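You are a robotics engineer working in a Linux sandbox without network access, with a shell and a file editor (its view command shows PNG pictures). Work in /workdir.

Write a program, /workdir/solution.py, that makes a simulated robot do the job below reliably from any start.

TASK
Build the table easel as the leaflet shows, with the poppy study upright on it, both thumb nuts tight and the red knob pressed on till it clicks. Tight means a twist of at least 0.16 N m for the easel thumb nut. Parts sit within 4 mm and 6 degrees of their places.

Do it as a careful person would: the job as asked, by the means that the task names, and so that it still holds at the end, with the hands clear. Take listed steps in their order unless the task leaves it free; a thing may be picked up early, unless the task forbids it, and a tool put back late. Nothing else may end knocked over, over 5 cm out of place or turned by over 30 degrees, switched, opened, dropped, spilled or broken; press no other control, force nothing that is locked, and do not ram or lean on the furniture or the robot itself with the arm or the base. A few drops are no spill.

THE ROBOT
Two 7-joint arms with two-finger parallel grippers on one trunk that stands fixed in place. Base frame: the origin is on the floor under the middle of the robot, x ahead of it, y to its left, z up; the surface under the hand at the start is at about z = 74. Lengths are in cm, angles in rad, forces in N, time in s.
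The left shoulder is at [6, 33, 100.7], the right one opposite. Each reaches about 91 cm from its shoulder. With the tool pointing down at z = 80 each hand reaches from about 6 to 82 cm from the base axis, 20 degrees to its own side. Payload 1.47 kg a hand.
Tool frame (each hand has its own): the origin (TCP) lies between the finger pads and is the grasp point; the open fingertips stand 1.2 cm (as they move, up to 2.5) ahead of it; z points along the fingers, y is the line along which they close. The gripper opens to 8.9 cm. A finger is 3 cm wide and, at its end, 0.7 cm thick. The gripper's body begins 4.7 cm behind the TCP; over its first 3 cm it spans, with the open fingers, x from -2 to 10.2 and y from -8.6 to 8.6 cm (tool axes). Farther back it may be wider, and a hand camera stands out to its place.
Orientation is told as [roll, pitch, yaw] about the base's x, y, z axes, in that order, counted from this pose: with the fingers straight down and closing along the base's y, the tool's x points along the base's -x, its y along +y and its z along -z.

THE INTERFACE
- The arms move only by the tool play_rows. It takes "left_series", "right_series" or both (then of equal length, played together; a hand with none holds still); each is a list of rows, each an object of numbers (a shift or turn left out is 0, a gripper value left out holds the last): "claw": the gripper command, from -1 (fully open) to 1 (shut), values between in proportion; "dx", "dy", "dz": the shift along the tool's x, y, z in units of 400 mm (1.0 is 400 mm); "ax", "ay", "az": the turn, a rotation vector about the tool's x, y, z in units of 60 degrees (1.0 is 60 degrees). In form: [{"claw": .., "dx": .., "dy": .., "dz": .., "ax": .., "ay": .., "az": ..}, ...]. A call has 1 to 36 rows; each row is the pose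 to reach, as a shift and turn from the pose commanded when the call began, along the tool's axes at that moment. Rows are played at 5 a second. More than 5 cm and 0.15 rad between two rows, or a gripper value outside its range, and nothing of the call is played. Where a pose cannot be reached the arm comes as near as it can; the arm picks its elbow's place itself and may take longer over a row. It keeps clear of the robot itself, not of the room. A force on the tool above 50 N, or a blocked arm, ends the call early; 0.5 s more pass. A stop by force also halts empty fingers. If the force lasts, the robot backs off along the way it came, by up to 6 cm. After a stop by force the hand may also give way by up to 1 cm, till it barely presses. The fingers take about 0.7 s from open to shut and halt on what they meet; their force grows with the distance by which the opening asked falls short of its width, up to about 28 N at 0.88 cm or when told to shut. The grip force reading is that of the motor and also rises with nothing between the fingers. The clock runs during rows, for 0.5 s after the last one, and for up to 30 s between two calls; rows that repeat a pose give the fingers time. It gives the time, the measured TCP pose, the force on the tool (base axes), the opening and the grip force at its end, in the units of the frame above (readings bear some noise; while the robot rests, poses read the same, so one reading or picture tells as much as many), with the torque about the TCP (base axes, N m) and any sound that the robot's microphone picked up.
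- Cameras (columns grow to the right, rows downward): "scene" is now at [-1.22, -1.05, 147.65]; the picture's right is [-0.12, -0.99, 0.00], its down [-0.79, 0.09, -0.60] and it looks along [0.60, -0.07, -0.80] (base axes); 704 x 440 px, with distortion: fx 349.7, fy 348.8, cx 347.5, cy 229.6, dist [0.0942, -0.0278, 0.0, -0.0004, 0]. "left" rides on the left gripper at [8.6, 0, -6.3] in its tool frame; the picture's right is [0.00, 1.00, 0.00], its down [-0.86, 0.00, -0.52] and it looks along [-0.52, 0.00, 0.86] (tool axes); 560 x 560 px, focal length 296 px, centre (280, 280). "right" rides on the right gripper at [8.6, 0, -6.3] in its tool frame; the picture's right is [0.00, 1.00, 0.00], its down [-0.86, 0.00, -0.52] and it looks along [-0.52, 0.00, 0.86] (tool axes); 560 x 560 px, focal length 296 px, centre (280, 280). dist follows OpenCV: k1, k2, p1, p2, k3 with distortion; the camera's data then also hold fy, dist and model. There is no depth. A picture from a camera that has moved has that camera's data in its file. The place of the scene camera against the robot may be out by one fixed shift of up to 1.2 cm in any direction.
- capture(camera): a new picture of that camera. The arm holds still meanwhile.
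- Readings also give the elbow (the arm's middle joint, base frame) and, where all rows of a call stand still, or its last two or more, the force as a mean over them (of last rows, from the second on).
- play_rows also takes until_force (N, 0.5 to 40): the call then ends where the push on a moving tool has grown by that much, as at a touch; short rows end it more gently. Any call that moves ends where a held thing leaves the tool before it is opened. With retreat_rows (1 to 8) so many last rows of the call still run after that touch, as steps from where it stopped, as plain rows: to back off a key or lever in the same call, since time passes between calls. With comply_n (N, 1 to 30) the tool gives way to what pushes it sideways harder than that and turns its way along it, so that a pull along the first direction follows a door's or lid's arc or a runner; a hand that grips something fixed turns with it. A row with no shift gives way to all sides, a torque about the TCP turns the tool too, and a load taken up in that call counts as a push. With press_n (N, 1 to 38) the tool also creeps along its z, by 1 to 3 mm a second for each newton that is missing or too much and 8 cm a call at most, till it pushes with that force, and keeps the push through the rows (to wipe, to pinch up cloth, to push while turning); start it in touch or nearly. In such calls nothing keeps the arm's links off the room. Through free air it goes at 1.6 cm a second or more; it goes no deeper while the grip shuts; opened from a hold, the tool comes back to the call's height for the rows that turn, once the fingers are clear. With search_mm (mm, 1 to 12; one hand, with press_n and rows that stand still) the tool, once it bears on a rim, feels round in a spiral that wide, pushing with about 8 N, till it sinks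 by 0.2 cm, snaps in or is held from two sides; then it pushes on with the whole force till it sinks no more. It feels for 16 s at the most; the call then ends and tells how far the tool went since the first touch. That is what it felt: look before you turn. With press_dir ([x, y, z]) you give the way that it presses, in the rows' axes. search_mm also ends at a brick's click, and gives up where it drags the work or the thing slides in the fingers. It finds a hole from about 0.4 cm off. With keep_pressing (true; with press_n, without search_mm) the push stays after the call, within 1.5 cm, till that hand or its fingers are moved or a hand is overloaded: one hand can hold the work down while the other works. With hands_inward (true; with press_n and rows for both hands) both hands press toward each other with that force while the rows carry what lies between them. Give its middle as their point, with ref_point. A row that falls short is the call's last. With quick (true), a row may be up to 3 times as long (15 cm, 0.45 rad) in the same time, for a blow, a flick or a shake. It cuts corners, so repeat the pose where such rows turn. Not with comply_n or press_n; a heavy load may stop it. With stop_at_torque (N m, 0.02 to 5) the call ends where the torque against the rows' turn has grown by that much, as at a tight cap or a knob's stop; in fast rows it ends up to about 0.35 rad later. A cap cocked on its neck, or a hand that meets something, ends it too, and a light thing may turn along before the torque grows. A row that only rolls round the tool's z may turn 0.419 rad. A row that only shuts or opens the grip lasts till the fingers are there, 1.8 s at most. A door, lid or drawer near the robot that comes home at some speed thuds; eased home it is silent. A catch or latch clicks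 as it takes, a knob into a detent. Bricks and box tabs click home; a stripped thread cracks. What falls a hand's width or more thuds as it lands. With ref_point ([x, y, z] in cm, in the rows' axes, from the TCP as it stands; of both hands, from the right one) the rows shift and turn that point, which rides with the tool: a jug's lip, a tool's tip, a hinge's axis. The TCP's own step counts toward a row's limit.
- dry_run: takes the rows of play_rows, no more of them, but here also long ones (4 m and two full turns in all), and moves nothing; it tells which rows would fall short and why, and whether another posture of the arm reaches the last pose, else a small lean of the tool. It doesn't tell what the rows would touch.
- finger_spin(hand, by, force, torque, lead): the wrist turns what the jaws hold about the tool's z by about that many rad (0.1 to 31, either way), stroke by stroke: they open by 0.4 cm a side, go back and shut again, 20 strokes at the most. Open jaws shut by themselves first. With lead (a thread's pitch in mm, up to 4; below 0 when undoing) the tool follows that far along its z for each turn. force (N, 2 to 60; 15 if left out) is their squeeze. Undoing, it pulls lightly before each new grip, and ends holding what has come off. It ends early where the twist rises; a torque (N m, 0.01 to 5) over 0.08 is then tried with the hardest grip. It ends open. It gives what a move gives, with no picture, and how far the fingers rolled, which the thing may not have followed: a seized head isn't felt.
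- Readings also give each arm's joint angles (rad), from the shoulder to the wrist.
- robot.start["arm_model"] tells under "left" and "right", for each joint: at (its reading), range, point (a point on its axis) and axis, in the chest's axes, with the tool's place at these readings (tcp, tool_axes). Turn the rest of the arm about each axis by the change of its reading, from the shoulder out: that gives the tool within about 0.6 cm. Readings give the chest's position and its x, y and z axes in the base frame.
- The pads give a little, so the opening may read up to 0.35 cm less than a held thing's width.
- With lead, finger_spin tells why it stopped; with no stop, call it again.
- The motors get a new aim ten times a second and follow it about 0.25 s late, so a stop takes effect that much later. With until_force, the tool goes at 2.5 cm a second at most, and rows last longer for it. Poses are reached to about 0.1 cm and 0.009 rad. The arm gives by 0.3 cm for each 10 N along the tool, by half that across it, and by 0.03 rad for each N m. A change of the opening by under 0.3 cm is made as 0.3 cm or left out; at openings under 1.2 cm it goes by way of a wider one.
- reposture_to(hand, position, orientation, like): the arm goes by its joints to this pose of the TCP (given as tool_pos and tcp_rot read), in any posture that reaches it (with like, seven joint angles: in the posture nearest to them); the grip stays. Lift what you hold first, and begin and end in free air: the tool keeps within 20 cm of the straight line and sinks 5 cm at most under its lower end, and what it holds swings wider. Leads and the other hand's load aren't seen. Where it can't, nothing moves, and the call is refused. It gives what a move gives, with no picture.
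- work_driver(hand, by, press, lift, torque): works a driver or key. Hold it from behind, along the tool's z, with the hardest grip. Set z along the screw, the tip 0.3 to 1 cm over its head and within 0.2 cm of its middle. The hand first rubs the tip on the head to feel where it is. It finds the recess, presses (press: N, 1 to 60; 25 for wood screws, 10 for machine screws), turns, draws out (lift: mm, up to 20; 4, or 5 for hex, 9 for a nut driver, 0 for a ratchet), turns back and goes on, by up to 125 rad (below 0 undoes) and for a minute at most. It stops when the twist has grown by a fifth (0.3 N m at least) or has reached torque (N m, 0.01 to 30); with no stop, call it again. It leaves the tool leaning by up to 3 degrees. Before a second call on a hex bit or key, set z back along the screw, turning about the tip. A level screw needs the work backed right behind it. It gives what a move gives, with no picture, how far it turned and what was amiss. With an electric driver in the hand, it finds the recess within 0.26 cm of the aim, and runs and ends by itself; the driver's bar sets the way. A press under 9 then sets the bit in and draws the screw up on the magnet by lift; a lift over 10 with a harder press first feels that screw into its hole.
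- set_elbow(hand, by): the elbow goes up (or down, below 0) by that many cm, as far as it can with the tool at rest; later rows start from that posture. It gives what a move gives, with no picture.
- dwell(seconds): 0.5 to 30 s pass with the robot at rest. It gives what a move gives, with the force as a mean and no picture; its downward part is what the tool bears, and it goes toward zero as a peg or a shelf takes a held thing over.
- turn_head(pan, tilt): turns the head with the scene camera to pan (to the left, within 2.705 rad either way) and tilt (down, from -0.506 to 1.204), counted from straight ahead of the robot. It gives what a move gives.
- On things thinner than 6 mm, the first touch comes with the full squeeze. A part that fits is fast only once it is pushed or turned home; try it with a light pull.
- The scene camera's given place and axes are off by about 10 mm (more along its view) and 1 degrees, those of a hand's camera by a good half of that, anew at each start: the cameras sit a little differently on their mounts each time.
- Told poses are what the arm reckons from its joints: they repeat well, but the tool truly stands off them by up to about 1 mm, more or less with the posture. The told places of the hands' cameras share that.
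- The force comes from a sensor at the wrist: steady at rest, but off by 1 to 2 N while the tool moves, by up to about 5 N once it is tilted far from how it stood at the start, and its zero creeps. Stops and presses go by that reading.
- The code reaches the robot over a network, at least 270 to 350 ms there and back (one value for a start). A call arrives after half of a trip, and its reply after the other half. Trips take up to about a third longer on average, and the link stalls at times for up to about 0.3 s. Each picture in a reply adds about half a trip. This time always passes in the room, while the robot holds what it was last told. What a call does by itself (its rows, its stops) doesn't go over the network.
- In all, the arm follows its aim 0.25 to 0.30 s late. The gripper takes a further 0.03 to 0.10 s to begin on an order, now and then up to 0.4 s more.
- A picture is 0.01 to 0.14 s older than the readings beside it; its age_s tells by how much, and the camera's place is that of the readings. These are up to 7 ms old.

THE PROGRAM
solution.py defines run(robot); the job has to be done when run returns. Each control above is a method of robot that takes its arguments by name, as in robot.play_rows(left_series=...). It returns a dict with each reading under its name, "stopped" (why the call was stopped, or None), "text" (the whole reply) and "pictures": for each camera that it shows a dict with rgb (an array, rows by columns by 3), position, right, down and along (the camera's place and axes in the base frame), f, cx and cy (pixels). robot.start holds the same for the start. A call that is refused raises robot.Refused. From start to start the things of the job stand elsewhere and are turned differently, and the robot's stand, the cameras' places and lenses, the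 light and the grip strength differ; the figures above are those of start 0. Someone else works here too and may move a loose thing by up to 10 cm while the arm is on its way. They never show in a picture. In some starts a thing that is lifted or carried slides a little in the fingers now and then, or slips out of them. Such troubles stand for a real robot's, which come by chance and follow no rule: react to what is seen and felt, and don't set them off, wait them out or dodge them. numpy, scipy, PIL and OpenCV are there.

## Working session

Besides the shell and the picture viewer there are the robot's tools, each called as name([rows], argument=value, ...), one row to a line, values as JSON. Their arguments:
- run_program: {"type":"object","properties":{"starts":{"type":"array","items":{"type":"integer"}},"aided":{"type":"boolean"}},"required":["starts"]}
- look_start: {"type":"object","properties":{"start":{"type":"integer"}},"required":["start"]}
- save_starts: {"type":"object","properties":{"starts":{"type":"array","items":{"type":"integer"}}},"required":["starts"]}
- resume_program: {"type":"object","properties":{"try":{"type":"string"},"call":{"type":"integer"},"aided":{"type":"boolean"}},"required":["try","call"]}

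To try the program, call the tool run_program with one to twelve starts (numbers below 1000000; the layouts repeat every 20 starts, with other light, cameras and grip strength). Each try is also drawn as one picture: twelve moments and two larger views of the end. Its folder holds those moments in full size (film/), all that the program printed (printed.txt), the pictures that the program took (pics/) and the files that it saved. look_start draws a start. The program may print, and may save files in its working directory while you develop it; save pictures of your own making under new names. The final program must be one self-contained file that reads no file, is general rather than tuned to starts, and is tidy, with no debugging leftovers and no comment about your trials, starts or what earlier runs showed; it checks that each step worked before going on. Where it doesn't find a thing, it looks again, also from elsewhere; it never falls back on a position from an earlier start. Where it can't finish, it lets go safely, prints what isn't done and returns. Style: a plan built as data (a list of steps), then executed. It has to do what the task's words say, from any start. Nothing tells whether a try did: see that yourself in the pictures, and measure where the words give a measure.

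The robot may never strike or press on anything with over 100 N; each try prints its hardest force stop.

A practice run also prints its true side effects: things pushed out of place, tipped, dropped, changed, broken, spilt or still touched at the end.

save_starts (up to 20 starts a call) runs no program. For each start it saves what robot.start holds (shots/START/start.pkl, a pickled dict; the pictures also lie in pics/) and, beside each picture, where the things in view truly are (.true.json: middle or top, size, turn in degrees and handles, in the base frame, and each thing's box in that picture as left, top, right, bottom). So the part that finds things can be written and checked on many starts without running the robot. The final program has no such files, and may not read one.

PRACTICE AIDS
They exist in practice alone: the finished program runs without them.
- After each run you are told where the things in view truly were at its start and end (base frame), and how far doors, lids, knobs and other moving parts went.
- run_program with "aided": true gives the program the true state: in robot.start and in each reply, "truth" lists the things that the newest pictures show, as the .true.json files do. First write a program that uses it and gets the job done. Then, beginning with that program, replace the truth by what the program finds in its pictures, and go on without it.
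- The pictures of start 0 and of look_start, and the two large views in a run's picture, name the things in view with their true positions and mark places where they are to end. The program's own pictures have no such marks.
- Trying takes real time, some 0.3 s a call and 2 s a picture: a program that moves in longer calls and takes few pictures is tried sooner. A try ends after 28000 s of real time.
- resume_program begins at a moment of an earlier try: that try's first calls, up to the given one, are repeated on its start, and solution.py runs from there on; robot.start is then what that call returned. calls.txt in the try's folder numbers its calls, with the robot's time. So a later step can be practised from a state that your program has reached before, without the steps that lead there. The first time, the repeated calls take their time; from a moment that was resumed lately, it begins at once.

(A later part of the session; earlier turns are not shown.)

```bash
cd /workdir; cat src/e_arm.py | sed -n 95,236p
```

```text
        return self.links(q).clearance(obstacles, enough).reshape(-1, 4).min(1)

    def links(self, q):
        """Four boxes for each posture: upper arm, two parts of the forearm, wrist."""
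        T, p, axes = self.forward(q)
        back = T[:, :3, 2]
        elbow_end = p[:, 3] + 0.45 * (p[:, 4] - p[:, 3])
        a = np.stack([p[:, 1], p[:, 3], elbow_end, p[:, 5]], 1)
        b = np.stack([p[:, 3], elbow_end, p[:, 5], T[:, :3, 3] - 24.7 * back], 1)
        onward = unit(b - a)
        across = unit(np.cross(axes[:, [3, 3, 3, 5]], onward))
        half = np.zeros(a.shape) + self.GIRTHS
        half[..., 2] += np.linalg.norm(b - a, axis=2) / 2
        return Boxes((a + b) / 2, np.stack([across, np.cross(onward, across), onward], 3), half)


class Arm:
    """One arm with its gripper and camera."""

    def __init__(self, robot, side):
        self.robot, self.side = robot, side
        self.linkage = Linkage(robot.start, side)
        self.load, self.grip = None, None
        self.engaged = False    # whether it has brought its load to the easel and must stay there
        self.clicked = False    # whether its load has been heard to click into place
        self.read(robot.start)
        self.aim = self.tool
        told = robot.start["pictures"][side]
        axes = Rotation.from_matrix(np.transpose([told[key] for key in ("right", "down", "along")]))
        self.mount = Guess(inv(self.tool) @ pose(told["position"], axes.as_matrix()),
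                           cm=(0.45, 0.45, 0.9), rad=0.01)

    def read(self, reply):
        self.reply = reply
        value = {key.removeprefix(self.side + "_"): v for key, v in reply.items()}
        self.tool = pose(value["tool_pos"],
                         Rotation.from_euler("xyz", value["tcp_rot"]).as_matrix() @ DOWN)
        self.chain = [self.tool]
        self.joints = np.array(value["joint angles"], float)
        self.opening = float(value["opening"])

    def command(self, name, **arguments):
        """Makes a call; tells whether it was taken. One that was broken off may have moved."""
        try:
            self.read(getattr(self.robot, name)(**arguments))
        except self.robot.Refused as refusal:
            LOG("refused", name, refusal)
            if "may have moved" in str(refusal):
                self.read(self.robot.dwell(seconds=0.5))
                self.aim = self.tool
            return False
        LOG("  ", self.side, name, self.reply["stopped"], "force", np.array(self.reply[self.side + "_contact_force"]), "opening", self.opening)
        self.clicked |= any(word in str(self.reply.get("heard")) for word in ("click", "snap"))
        if self.load and "left the tool" in (self.reply["stopped"] or ""):
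            self.aim = self.tool
            raise Trouble(f"the {self.load.kind.name} slipped out of the fingers")
        return True

    def play(self, poses, opening=None, **options):
        """Plays the poses as rows; tells whether the last one was reached."""
        for first in range(0, len(poses), 36):
            rows = []
            for T in poses[first:first + 36]:
                twist = to_twist(inv(self.aim) @ T) / np.repeat([40, PI / 3], 3)
                rows.append(dict(zip(("dx", "dy", "dz", "ax", "ay", "az"), map(float, twist))))
                if opening is not None:
                    rows[-1]["claw"] = float(np.clip(1 - 2 * opening / WIDE_OPEN, -1, 1))
            if not self.command("play_rows", **{f"{self.side}_series": rows}, **options):
                raise Trouble(f"a move of the {self.side} arm was refused")
            distance, angle = gap(T, self.tool)
            self.aim = self.tool if self.reply["stopped"] or distance > 0.17 or angle > 0.015 else T
            if self.reply["stopped"] or distance > 0.6 or angle > 0.04:
                return False
        return True

    def path(self, *goals, step=3.5, start=None):
        poses = [self.aim if start is None else start]
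        for goal in goals:
            distance, angle = gap(poses[-1], goal)
            n = int(max(distance / step, angle / 0.11)) + 1
            poses += between(poses[-1], goal, np.arange(1, n + 1) / n)
        return poses[1:]

    def move(self, *goals, step=3.5, opening=None, **options):
        return self.play(self.path(*goals, step=step), opening, **options)

    def press(self, way, force, **options):
        """Lets the tool creep along a way till it presses with a force."""
        self.play([self.aim], press_n=force, press_dir=(way @ self.aim[:3, :3]).tolist(), **options)
        self.aim = self.tool

    def set_fingers(self, opening):
        if abs(opening - self.opening) > 0.25:
            self.play([self.aim], opening)

    def swing(self, q, goal=None):
        """Goes straight by the joints to a posture. The robot keeps to that way only where it is
        near a straight line, so a wide swing is made in two halves. So is a refused one, unless it
        is short enough to be played as rows."""
        tools = self.linkage.forward(np.linspace(self.joints, q, 9))[0]
        goal = tools[-1] if goal is None else goal
        angles = Rotation.from_matrix(goal[:3, :3] @ DOWN).as_euler("xyz")
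        bulge = tools[:, :3, 3] - np.linspace(tools[0, :3, 3], tools[-1, :3, 3], 9)
        wide = np.linalg.norm(bulge, axis=1).max() > 9
        if not wide and self.command("reposture_to", hand=self.side, position=goal[:3, 3].tolist(),
                                     orientation=angles.tolist(), like=q.tolist()):
            self.aim = goal
        elif wide or abs(q - self.joints).max() > 0.45:
            self.swing((self.joints + q) / 2)
            self.swing(q, goal)
        else:
            self.move(*tools[2:-1:2], goal)
        meant, taken = self.linkage.forward(np.array([q, self.joints]))[1]
        if (self.reply["stopped"] or gap(goal, self.tool)[0] > 1.0
                or np.linalg.norm(meant - taken, axis=1).max() > 8):
            self.aim = self.tool
            raise Trouble(f"the {self.side} arm was stopped or went astray")

    def holds(self):
        """Whether the fingers are still as far apart as their load is wide."""
        return self.opening > self.grip.width - 0.5

    def hand(self, opening=None):
        """The gripper and what it holds, in the tool frame."""
        boxes = hand_boxes(self.opening if opening is None else opening)
        if self.load:
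            boxes += self.load.shape.hull.at(self.load.local)
        return boxes

    def boxes(self):
        return self.linkage.links(self.joints[None]) + self.hand().at(self.tool)

    def capture(self, other):
        """A picture. The other arm may stand in it."""
        picture = self.robot.capture(camera=self.side)["pictures"][self.side]
        self.chain = [self.tool, Guess(SAME, *DRIFT)]
        robot = hand_boxes(self.opening)[:-3].grown(0.1).at(self.tool)
        robot += other.linkage.links(other.joints[None])
        robot += hand_boxes(other.opening).grown(0.15).at(other.tool)
        return View(picture, self.chain + [self.mount], robot)
```

```bash
cd /workdir; ls runs | sed 's/_start.*//' | uniq -c | tr '\n' ' '; grep -rh "finger_spin" runs/*/printed.txt | cut -c1-330 | sed 's/force \[.*//' | sed 's/-\?[0-9][0-9.]*/N/g' | sort | uniq -c | sort -rn | head -20; grep -rl "SPIN" runs/*/printed.txt | tail -5; grep -rn "nothing" --include=*.txt --include=*.log --include=*.py . 2>/dev/null | grep -v "^./runs/.*solution.py\|^./src\|^./v/solution\|^./solution" | cut -c1-250 | head -20
```

```text
      1 002       1 003       1 004       2 005      12 006       2 007       9 008       3 009       1 010       1 011       3 012       1 013       1 014       1 015      12 016       1 017       1 018      12 019      12 020       1 021      12 022      12 023       1 024      12 025      12 026      12 027      12 028       8 029      12 030      12 031 ./e3.py:218:            if "nothing" in (arm.reply["stopped"] or ""):
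./e11.py:31:            if "nothing" in reason:
./v/final.py:1056:    and either the turns that change nothing about it or the axis about which it is round."""
./v/final.py:1523:        """Finds the table top and the room on it that nothing unknown takes up."""
./v/final.py:1588:        borne by nothing, or tilted with nothing to lean on."""
./v/final.py:2322:    peek: a place beside the first gate from which the part hides nothing. otherwise: another way
./v/final.py:2820:            if "nothing" in reason:
./all.py:1059:    and either the turns that change nothing about it or the axis about which it is round."""
./all.py:1528:        """Finds the table top and the room on it that nothing unknown takes up."""
./all.py:1593:        borne by nothing, or tilted with nothing to lean on."""
./all.py:2342:    peek: a place beside the first gate from which the part hides nothing. otherwise: another way
./all.py:2852:            if "nothing" in reason:
./runs/026_start91/dbg.txt:256: 106  212.9 refused reposture_to it found no way there; nothing moved
./runs/030_start126/dbg.txt:593: 198  366.6 refused reposture_to it found no way there; nothing moved
./runs/030_start126/dbg.txt:594: 199  366.6 refused reposture_to it found no way there; nothing moved
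./runs/022_start70/dbg.txt:352: 191  349.8 refused reposture_to it found no way there; nothing moved
./runs/022_start70/dbg.txt:353: 192  349.8 refused reposture_to it found no way there; nothing moved
./runs/022_start70/dbg.txt:356: 195  355.2 refused reposture_to it found no way there; nothing moved
./runs/022_start70/dbg.txt:358: 197  357.6 refused reposture_to it found no way there; nothing moved
./runs/025_start81/dbg.txt:1043: 495 1053.2 refused reposture_to it found no way there; nothing moved
```

```bash
cd /workdir; grep -rh "finger_spin" runs/*/dbg.txt | sed 's/force \[.*//' | cut -c12-400 | sed 's/-\?[0-9][0-9.]*/N/g' | sort | uniq -c | sort -rn | head -20; grep -rh "finger_spin\|SPIN" runs/026_*/dbg.txt | cut -c1-330 | head -60; sed -n 15,45p e11.py
```

```text
    154     right finger_spin None 
    102     right finger_spin the twist at the wrist rose to the torque asked for 
     24     left finger_spin None 
     16     left finger_spin the twist at the wrist rose to the torque asked for 
      9  refused finger_spin the controller broke the call off; the robot may have moved
      3     right finger_spin the jaws are shut, and hold nothing 
      1     right finger_spin the grip shut on nothing 
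 401  755.9    right finger_spin None force [-0.2  0.2  0.7] opening 3.440
 401  755.9 SPIN [62.02 -8.23 96.44] 20.769 7 None
 402  832.6    right finger_spin the twist at the wrist rose to the torque asked for force [0.  0.  0.6] opening 3.440
 402  832.6 SPIN [61.87 -8.17 96.24] 17.191 8 None
 426  925.3    right finger_spin None force [0.  0.  0.6] opening 3.550
 426  925.3 SPIN [47.93 -2.96 96.92] 17.453 7 None
 427  985.2    right finger_spin None force [-0.3 -0.2  0.5] opening 3.440
 427  985.2 SPIN [48.   -2.9  96.65] 15.708 6 None
 428 1028.5    right finger_spin the twist at the wrist rose to the torque asked for force [ 0.4 -0.2  0.3] opening 3.440
 428 1028.5 SPIN [47.97 -2.92 96.59] 6.318 5 None
 439  818.1    right finger_spin None force [-0.5 -0.2 -0.1] opening 3.450
 439  818.1 SPIN [61.36 -4.31 96.64] 18.675 7 None
 440  888.9    right finger_spin None force [-0.4 -0.1 -0.5] opening 3.450
 440  888.9 SPIN [61.39 -4.2  96.43] 18.675 7 None
 441  909.5    right finger_spin the twist at the wrist rose to the torque asked for force [-0.8 -0.1 -0.2] opening 3.450
 441  909.5 SPIN [61.43 -4.31 96.46] 0.349 2 None
 470 1020.9    right finger_spin None force [-0.4  0.2 -0.2] opening 3.450
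 470 1020.9 SPIN [47.46 -0.05 96.77] 19.722 7 None
 471 1096.5    right finger_spin the twist at the wrist rose to the torque asked for force [-0.7 -0.5 -0.3] opening 3.450
 471 1096.5 SPIN [47.64  0.1  96.37] 17.733 8 None
 440  832.0    right finger_spin None force [-0.4  0.8  0.4] opening 3.440
 440  832.0 SPIN [66.78 -7.67 96.64] 20.246 7 None
 441  909.5    right finger_spin the twist at the wrist rose to the torque asked for force [-0.7  0.7  0.5] opening 3.440
 441  909.5 SPIN [66.82 -7.72 96.56] 17.855 8 None
 468 1015.4    right finger_spin None force [-0.7  0.8  0.6] opening 3.440
 468 1015.4 SPIN [52.73 -2.99 96.53] 20.769 7 None
 469 1092.5    right finger_spin the twist at the wrist rose to the torque asked for force [-0.8  1.2  0.4] opening 3.440
 469 1092.5 SPIN [52.6  -2.98 96.25] 16.877 8 None
 410  793.2    right finger_spin None force [-0.1  0.1 -0.4] opening 3.600
 410  793.2 SPIN [63.62 -1.28 96.6 ] 19.373 7 None
 411  870.5    right finger_spin the twist at the wrist rose to the torque asked for force [-0.2  0.3 -0.4] opening 3.550
 411  870.5 SPIN [63.71 -1.23 96.39] 18.239 8 None
 434  972.9    right finger_spin None force [-0.3  0.6 -0.4] opening 3.520
 434  972.9 SPIN [48.69 -2.14 96.51] 19.722 7 None
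 435 1050.3    right finger_spin the twist at the wrist rose to the torque asked for force [-0.4  0.5 -0.3] opening 3.440
 435 1050.3 SPIN [48.66 -2.07 96.16] 18.221 8 None
 577 1134.7    right finger_spin None force [ 0.  -0.1  0. ] opening 3.560
 577 1134.7 SPIN [55.24 -5.81 96.61] 20.769 7 None
 578 1211.2    right finger_spin the twist at the wrist rose to the torque asked for force [ 0.3 -0.2  0.2] opening 3.430
 578 1211.2 SPIN [55.28 -5.97 96.41] 17.593 8 None
 601 1304.5    right finger_spin None force [ 0.2 -0.1  0.1] opening 3.430
 601 1304.5 SPIN [ 41.26 -11.19  96.9 ] 17.802 7 None
 602 1374.5    right finger_spin None force [ 0.3 -0.3  0.3] opening 3.430
 602 1374.5 SPIN [ 41.3  -10.95  96.65] 18.850 7 None
 603 1397.5    right finger_spin the twist at the wrist rose to the torque asked for force [ 0.1 -0.3  0.5] opening 3.430
 603 1397.5 SPIN [ 41.29 -10.97  96.63] 0.960 2 None
 435  842.4    right finger_spin None force [0.3 0.1 0.1] opening 3.440
 435  842.4 SPIN [59.36 -6.49 97.16] 19.897 7 None
 436  911.1    right finger_spin None force [0.3 0.5 0.1] opening 3.440
 436  911.1 SPIN [59.28 -6.51 96.88] 18.850 7 None
 437  942.8    right finger_spin the twist at the wrist rose to the torque asked for force [0.3 0.6 0.2] opening 3.440
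 437  942.8 SPIN [59.21 -6.59 96.81] 3.194 4 None
 462 1041.8    right finger_spin None force [0.5 0.4 0.1] opening 3.440
 462 1041.8 SPIN [44.69 -3.9  96.59] 18.326 7 None
 463 1110.3    right finger_spin None force [0.5 0.6 0.1] opening 3.440
 463 1110.3 SPIN [44.67 -3.9  96.32] 18.850 7 None
 464 1131.0    right finger_spin the twist at the wrist rose to the torque asked for force [0.2 0.8 0.1] opening 3.440
 464 1131.0 SPIN [44.66 -3.89 96.36] 0.367 2 None
 465  886.7    right finger_spin None force [ 0.2 -0.7 -1.2] opening 3.430
 465  886.7 SPIN [60.6   6.07 96.41] 18.326 7 None
                self.read(self.robot.dwell(seconds=0.5))
                self.aim = self.tool
            return False
''')
between('j_build.py','''        turned = 0
''','''    def click_on(''','''        turned = 0
        for _ in range(6):
            if not arm.command("finger_spin", hand=arm.side, by=31, lead=THREAD_PITCH,
                               torque=NUT_TORQUE):
                turned = np.inf    # no longer known
                continue
            arm.aim, reason = arm.tool, arm.reply["stopped"] or ""
            turned += arm.reply.get("fingers rolled") or 0
            LOG("SPIN", arm.tool[:3, 3], arm.reply.get("fingers rolled"), arm.reply.get("strokes"), arm.reply.get("heard"))
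            if "torque asked for" in reason and turned > NUT_TRAVEL:
                return True
            if "nothing" in reason:
                break
        return False

''')
sub('j_build.py','''        """Sets the nut on its stud and turns it till it is tight."""
        arm, nut = stance.arm, stance.arm.load
''','''        """Sets the nut on its stud and turns it; tells whether it got tight."""
        arm = stance.arm
''')
sub('j_build.py','''        LOG("left", home - thrust.depth())
''','''        LOG("left", home - thrust.depth())
        return True
''')
sub('j_build.py','''            raise Trouble("the knob does not click")
```

```bash
cd /workdir; cat > solution.py <<'E'
def run(robot):
    def show(tag, r):
        print(tag, {k: v for k, v in r.items() if k not in ("pictures", "arm_model", "text") and not k.startswith("left_") and "chest" not in k})
        print("   TEXT:", str(r.get("text"))[:700].replace("\n", " | "))
    show("start", robot.start)
    robot.capture(camera="right")
    robot.capture(camera="left")
    for k in range(2):
        try:
            show("spin", robot.finger_spin(hand="right", by=31, lead=1.0, torque=0.22))
        except robot.Refused as e:
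            print("refused", e)
        robot.capture(camera="right")
E
```

```text
(no output)
```

resume_program(try="031_start138", call=600)

```text
start 138: the program ran to its end; ended at 1229 s after 6 calls; force stops 0; side effects: ea nut1 is still touched; picture: runs/032_start138/film.png
truly, at the start (base frame, cm): easel base middle [60.7, -6.0, 75.4], turned -76.0 degrees; easel upright middle [50.4, 31.2, 74.8], turned -96.0 degrees; easel brace middle [52.9, 11.1, 76.4], turned -57.0 degrees; shelf pin middle [41.9, -21.8, 76.0], turned -108.0 degrees; steel washer middle [39.5, -29.1, 75.6], turned -108.0 degrees; easel upright middle [42.9, 24.8, 74.8], turned -101.0 degrees; easel brace middle [71.1, 9.5, 76.4], turned -87.0 degrees; shelf pin middle [40.7, -25.4, 76.0], turned -108.0 degrees; steel washer middle [38.3, -32.7, 75.6], turned -108.0 degrees; easel ledge middle [42.1, -3.3, 75.1], turned -97.0 degrees; easel mast middle [50.2, 15.4, 74.5], turned -90.0 degrees; easel cross rail middle [34.5, 9.3, 74.6], turned -89.0 degrees; poppy study board middle [59.9, -28.2, 81.5], turned -67.0 degrees; top clamp middle [58.8, 39.4, 74.9], turned 5.0 degrees; small water pot middle [59.5, -44.1, 76.5], turned 48.0 degrees; brush beaker middle [46.1, -44.2, 77.1], turned -104.0 degrees
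truly, at the end (base frame, cm): easel base middle [59.2, -10.0, 75.4], turned -1.0 degrees; easel upright middle [51.7, -7.9, 84.6], turned 179.0 degrees; easel brace middle [57.2, 12.2, 74.5], turned -110.0 degrees; shelf pin middle [66.7, -7.9, 80.4], turned -1.0 degrees; steel washer middle [66.7, -8.2, 93.3], turned -94.0 degrees; easel upright middle [66.7, -8.2, 84.6], turned 178.0 degrees; easel brace middle [51.7, -5.0, 77.2], turned -1.0 degrees; steel washer middle [51.8, -8.0, 93.3], turned -62.0 degrees; easel ledge middle [59.2, -9.0, 81.8], turned -1.0 degrees; easel mast middle [59.2, -8.0, 87.0], turned 179.0 degrees; easel cross rail middle [59.3, -8.1, 92.6], turned -1.0 degrees; poppy study board middle [59.9, -28.2, 81.5], turned -67.0 degrees; top clamp middle [58.8, 39.4, 74.9], turned 5.0 degrees; small water pot middle [59.5, -44.1, 76.5], turned 48.0 degrees; brush beaker middle [46.1, -44.2, 77.1], turned -104.0 degrees; easel thumb nut middle [61.4, -17.3, 77.4], turned -175.0 degrees
': 'the jaws are shut, and hold nothing', 'time_s': 1225.1, 'right_tool_pos': [66.72, -8.27, 96.96], 'right_tcp_rot': [0.014, 0.004, 3.091], 'right_contact_force': [-0.5, -0.1, 0.4], 'right_mean force': [-0.57, -0.19, 0.34], 'right_torque': [0.03, -0.1, 0.03], 'right_opening': 0.0, 'right_gripper_force': 22.7, 'right_joint angles': [0.365, 0.705, 0.047, 1.03, -0.045, 1.41, 0.459], 'right_elbow': [27.4, -24.59, 119.59], 'head pan, tilt': [-0.073, 0.944], 'fingers rolled': 0.0, 'strokes': 0}
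   TEXT: time_s: 1225.1 | left_tool_pos: [31.99, 43.97, 108.01] | left_tcp_rot: [0.0, -0.002, -0.525] | left_contact_force: [0.6, 0.2, 0.8] | left_mean force: [0.4, 0.35, 0.73] | left_torque: [-0.04, 0.09, 0.0] | left_opening: 8.83 | left_gripper_force: 0.0 | left_joint angles: [-0.422, -0.67, 0.014, 2.299, 0.01, 1.511, 2.204] | left_elbow: [-6.79, 27.19, 126.89] | right_tool_pos: [66.72, -8.27, 96.96] | right_tcp_rot: [0.014, 0.004, 3.091] | right_contact_force: [-0.5, -0.1, 0.4] | right_mean force: [-0.57, -0.19, 0.34] | right_torque: [0.03, -0.1, 0.03] | right_opening: 0.0 | right_gripper_force: 22.7 | right_joint angles: [0.365, 0.705, 0.047, 1.03, -0.045, 1.41, 0.459] | right_elbow: [27.4, -24.59, 119.59] | chest position: [-0.0, -0
spin {'stopped': 'the jaws are shut, and hold nothing', 'time_s': 1228.0, 'right_tool_pos': [66.72, -8.27, 96.96], 'right_tcp_rot': [0.014, 0.004, 3.091], 'right_contact_force': [-0.6, -0.2, 0.2], 'right_mean force': [-0.58, -0.18, 0.3], 'right_torque': [0.03, -0.11, 0.03], 'right_opening': 0.0, 'right_gripper_force': 22.8, 'right_joint angles': [0.365, 0.705, 0.047, 1.03, -0.045, 1.41, 0.459], 'right_elbow': [27.4, -24.59, 119.59], 'head pan, tilt': [-0.073, 0.944], 'fingers rolled': 0.0, 'strokes': 0}
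   TEXT: time_s: 1228.0 | left_tool_pos: [31.99, 43.97, 108.01] | left_tcp_rot: [0.0, -0.002, -0.525] | left_contact_force: [0.3, 0.5, 0.6] | left_mean force: [0.36, 0.34, 0.72] | left_torque: [-0.08, 0.06, 0.01] | left_opening: 8.83 | left_gripper_force: 0.1 | left_joint angles: [-0.422, -0.67, 0.014, 2.299, 0.01, 1.511, 2.204] | left_elbow: [-6.79, 27.19, 126.89] | right_tool_pos: [66.72, -8.27, 96.96] | right_tcp_rot: [0.014, 0.004, 3.091] | right_contact_force: [-0.6, -0.2, 0.2] | right_mean force: [-0.58, -0.18, 0.3] | right_torque: [0.03, -0.11, 0.03] | right_opening: 0.0 | right_gripper_force: 22.8 | right_joint angles: [0.365, 0.705, 0.047, 1.03, -0.045, 1.41, 0.459] | right_elbow: [27.4, -24.59, 119.59] | chest position: [-0.0,
```

```bash
cd /workdir; cp v/solution_031.py solution.py
```

```text
(no output)
```

```bash
cd /workdir; md5sum solution.py v/solution_031.py runs/031_start146/solution.py runs/031_start135/solution.py; cat endview.py; python3 endview.py $(for s in 135 136 137 139 140 141 142 143 144 145 146; do echo 031_start$s; done)
```

```text
96eaad34498bcc8e2db12b53b05ac2fa  solution.py
96eaad34498bcc8e2db12b53b05ac2fa  v/solution_031.py
96eaad34498bcc8e2db12b53b05ac2fa  runs/031_start146/solution.py
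96eaad34498bcc8e2db12b53b05ac2fa  runs/031_start135/solution.py
"""zoomed last film frame of each run round the easel, from the true base position"""
from dev import *
ims=[];lab=[]
for r in sys.argv[1:]:
    f=sorted(glob.glob(f'runs/{r}/film/*.png'))[-1]; im=cv2.imread(f)
    # the red knob and pot are the reddest things near the middle of the picture
    h,w=im.shape[:2]; c=im[int(h*.27):int(h*.68),int(w*.33):int(w*.66)]
    ims.append(cv2.resize((255*(c/255.)**.75).astype(np.uint8),None,fx=2.1*704/w,fy=2.1*704/w,interpolation=cv2.INTER_CUBIC)); lab.append(r)
tile(ims,'v/s.png',2000,lab)
```

View /workdir/v/s.png

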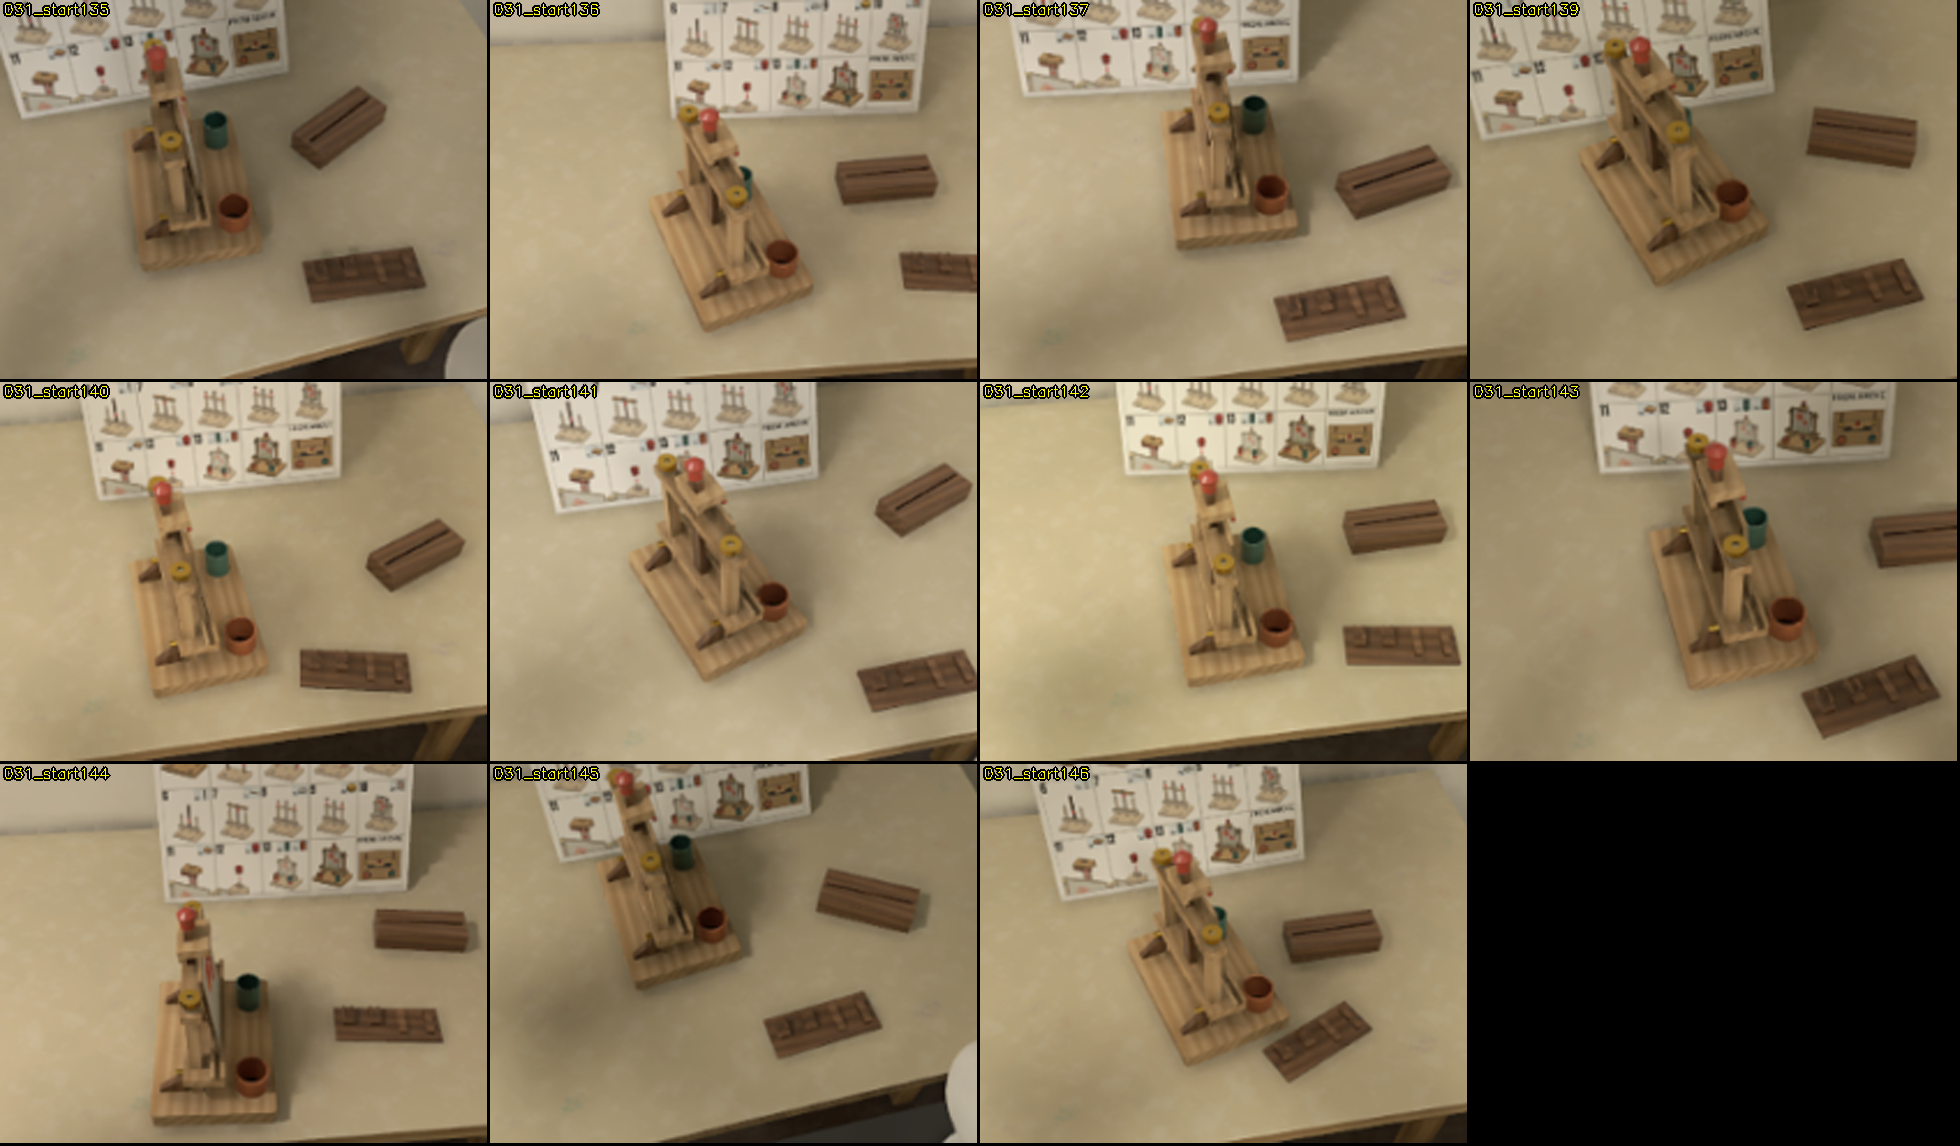

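```bash
cd /workdir; python3 eps.py 031_start135 031_start136 031_start137 031_start138 031_start139 031_start140; cp v/s.png v/s1.png; python3 eps.py 031_start141 031_start142 031_start143 031_start144 031_start145 031_start146; cp v/s.png v/s2.png
cat > v/last.py <<'E'
import sys; sys.path.insert(0,'/workdir')
from dev import *
ims=[];lab=[]
for s in (139,141,145):
    fs=sorted(glob.glob(f'runs/031_start{s}/pics/*.png'),key=lambda g:int(os.path.basename(g).split('_')[0]))[-4:]
    for f in fs:
        ims.append((255*(cv2.resize(cv2.imread(f),(480,480),interpolation=cv2.INTER_AREA)/255.)**.8).astype(np.uint8)); lab.append(f'{s} '+os.path.basename(f)[:-4])
tile(ims,'v/s3.png',1960,lab)
E
python3 v/last.py
```

```text
031_start135 25 [3, 3, 1, 4, 4, 4, 3, 5, 5, 5, 4, 8, 3, 6, 1, 1, 5, 5, 4, 4, 4, 4, 4, 4, 4]
031_start136 32 [1, 3, 3, 1, 3, 1, 1, 1, 3, 4, 1, 1, 4, 4, 4, 3, 4, 6, 5, 4, 6, 19, 4, 1, 3, 5, 5, 4, 3, 4, 4, 4]
031_start137 25 [2, 4, 4, 4, 3, 4, 5, 5, 5, 6, 2, 1, 6, 4, 5, 6, 4, 2, 1, 1, 3, 4, 4, 4, 4]
031_start138 21 [5, 1, 2, 5, 2, 3, 3, 4, 1, 3, 4, 5, 5, 4, 4, 6, 7, 5, 5, 4, 4]
031_start139 16 [2, 6, 1, 1, 36, 5, 12, 5, 34, 5, 4, 4, 4, 10, 5, 4]
031_start140 24 [3, 4, 1, 1, 5, 4, 3, 5, 3, 4, 6, 5, 4, 9, 6, 5, 4, 4, 4, 2, 7, 4, 4, 4]
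031_start141 29 [3, 1, 1, 3, 1, 1, 1, 4, 4, 3, 5, 3, 4, 10, 5, 5, 6, 7, 4, 5, 1, 1, 5, 5, 4, 5, 5, 4, 5]
031_start142 26 [3, 1, 2, 1, 3, 4, 4, 4, 3, 4, 5, 5, 4, 7, 7, 5, 5, 4, 5, 4, 4, 4, 4, 3, 4, 1]
031_start143 21 [4, 2, 4, 4, 4, 3, 4, 5, 5, 3, 6, 6, 4, 4, 5, 4, 2, 4, 5, 4, 4]
031_start144 31 [1, 8, 3, 3, 1, 4, 5, 2, 1, 2, 1, 3, 2, 1, 3, 5, 5, 12, 6, 5, 5, 6, 1, 4, 4, 3, 5, 1, 5, 4, 4]
031_start145 26 [1, 1, 4, 2, 1, 2, 5, 3, 4, 1, 2, 5, 3, 5, 4, 6, 7, 4, 4, 4, 5, 4, 5, 6, 4, 4]
031_start146 25 [3, 1, 2, 4, 6, 4, 3, 6, 1, 5, 5, 4, 7, 2, 6, 4, 4, 4, 4, 2, 1, 4, 4, 8, 4]
```

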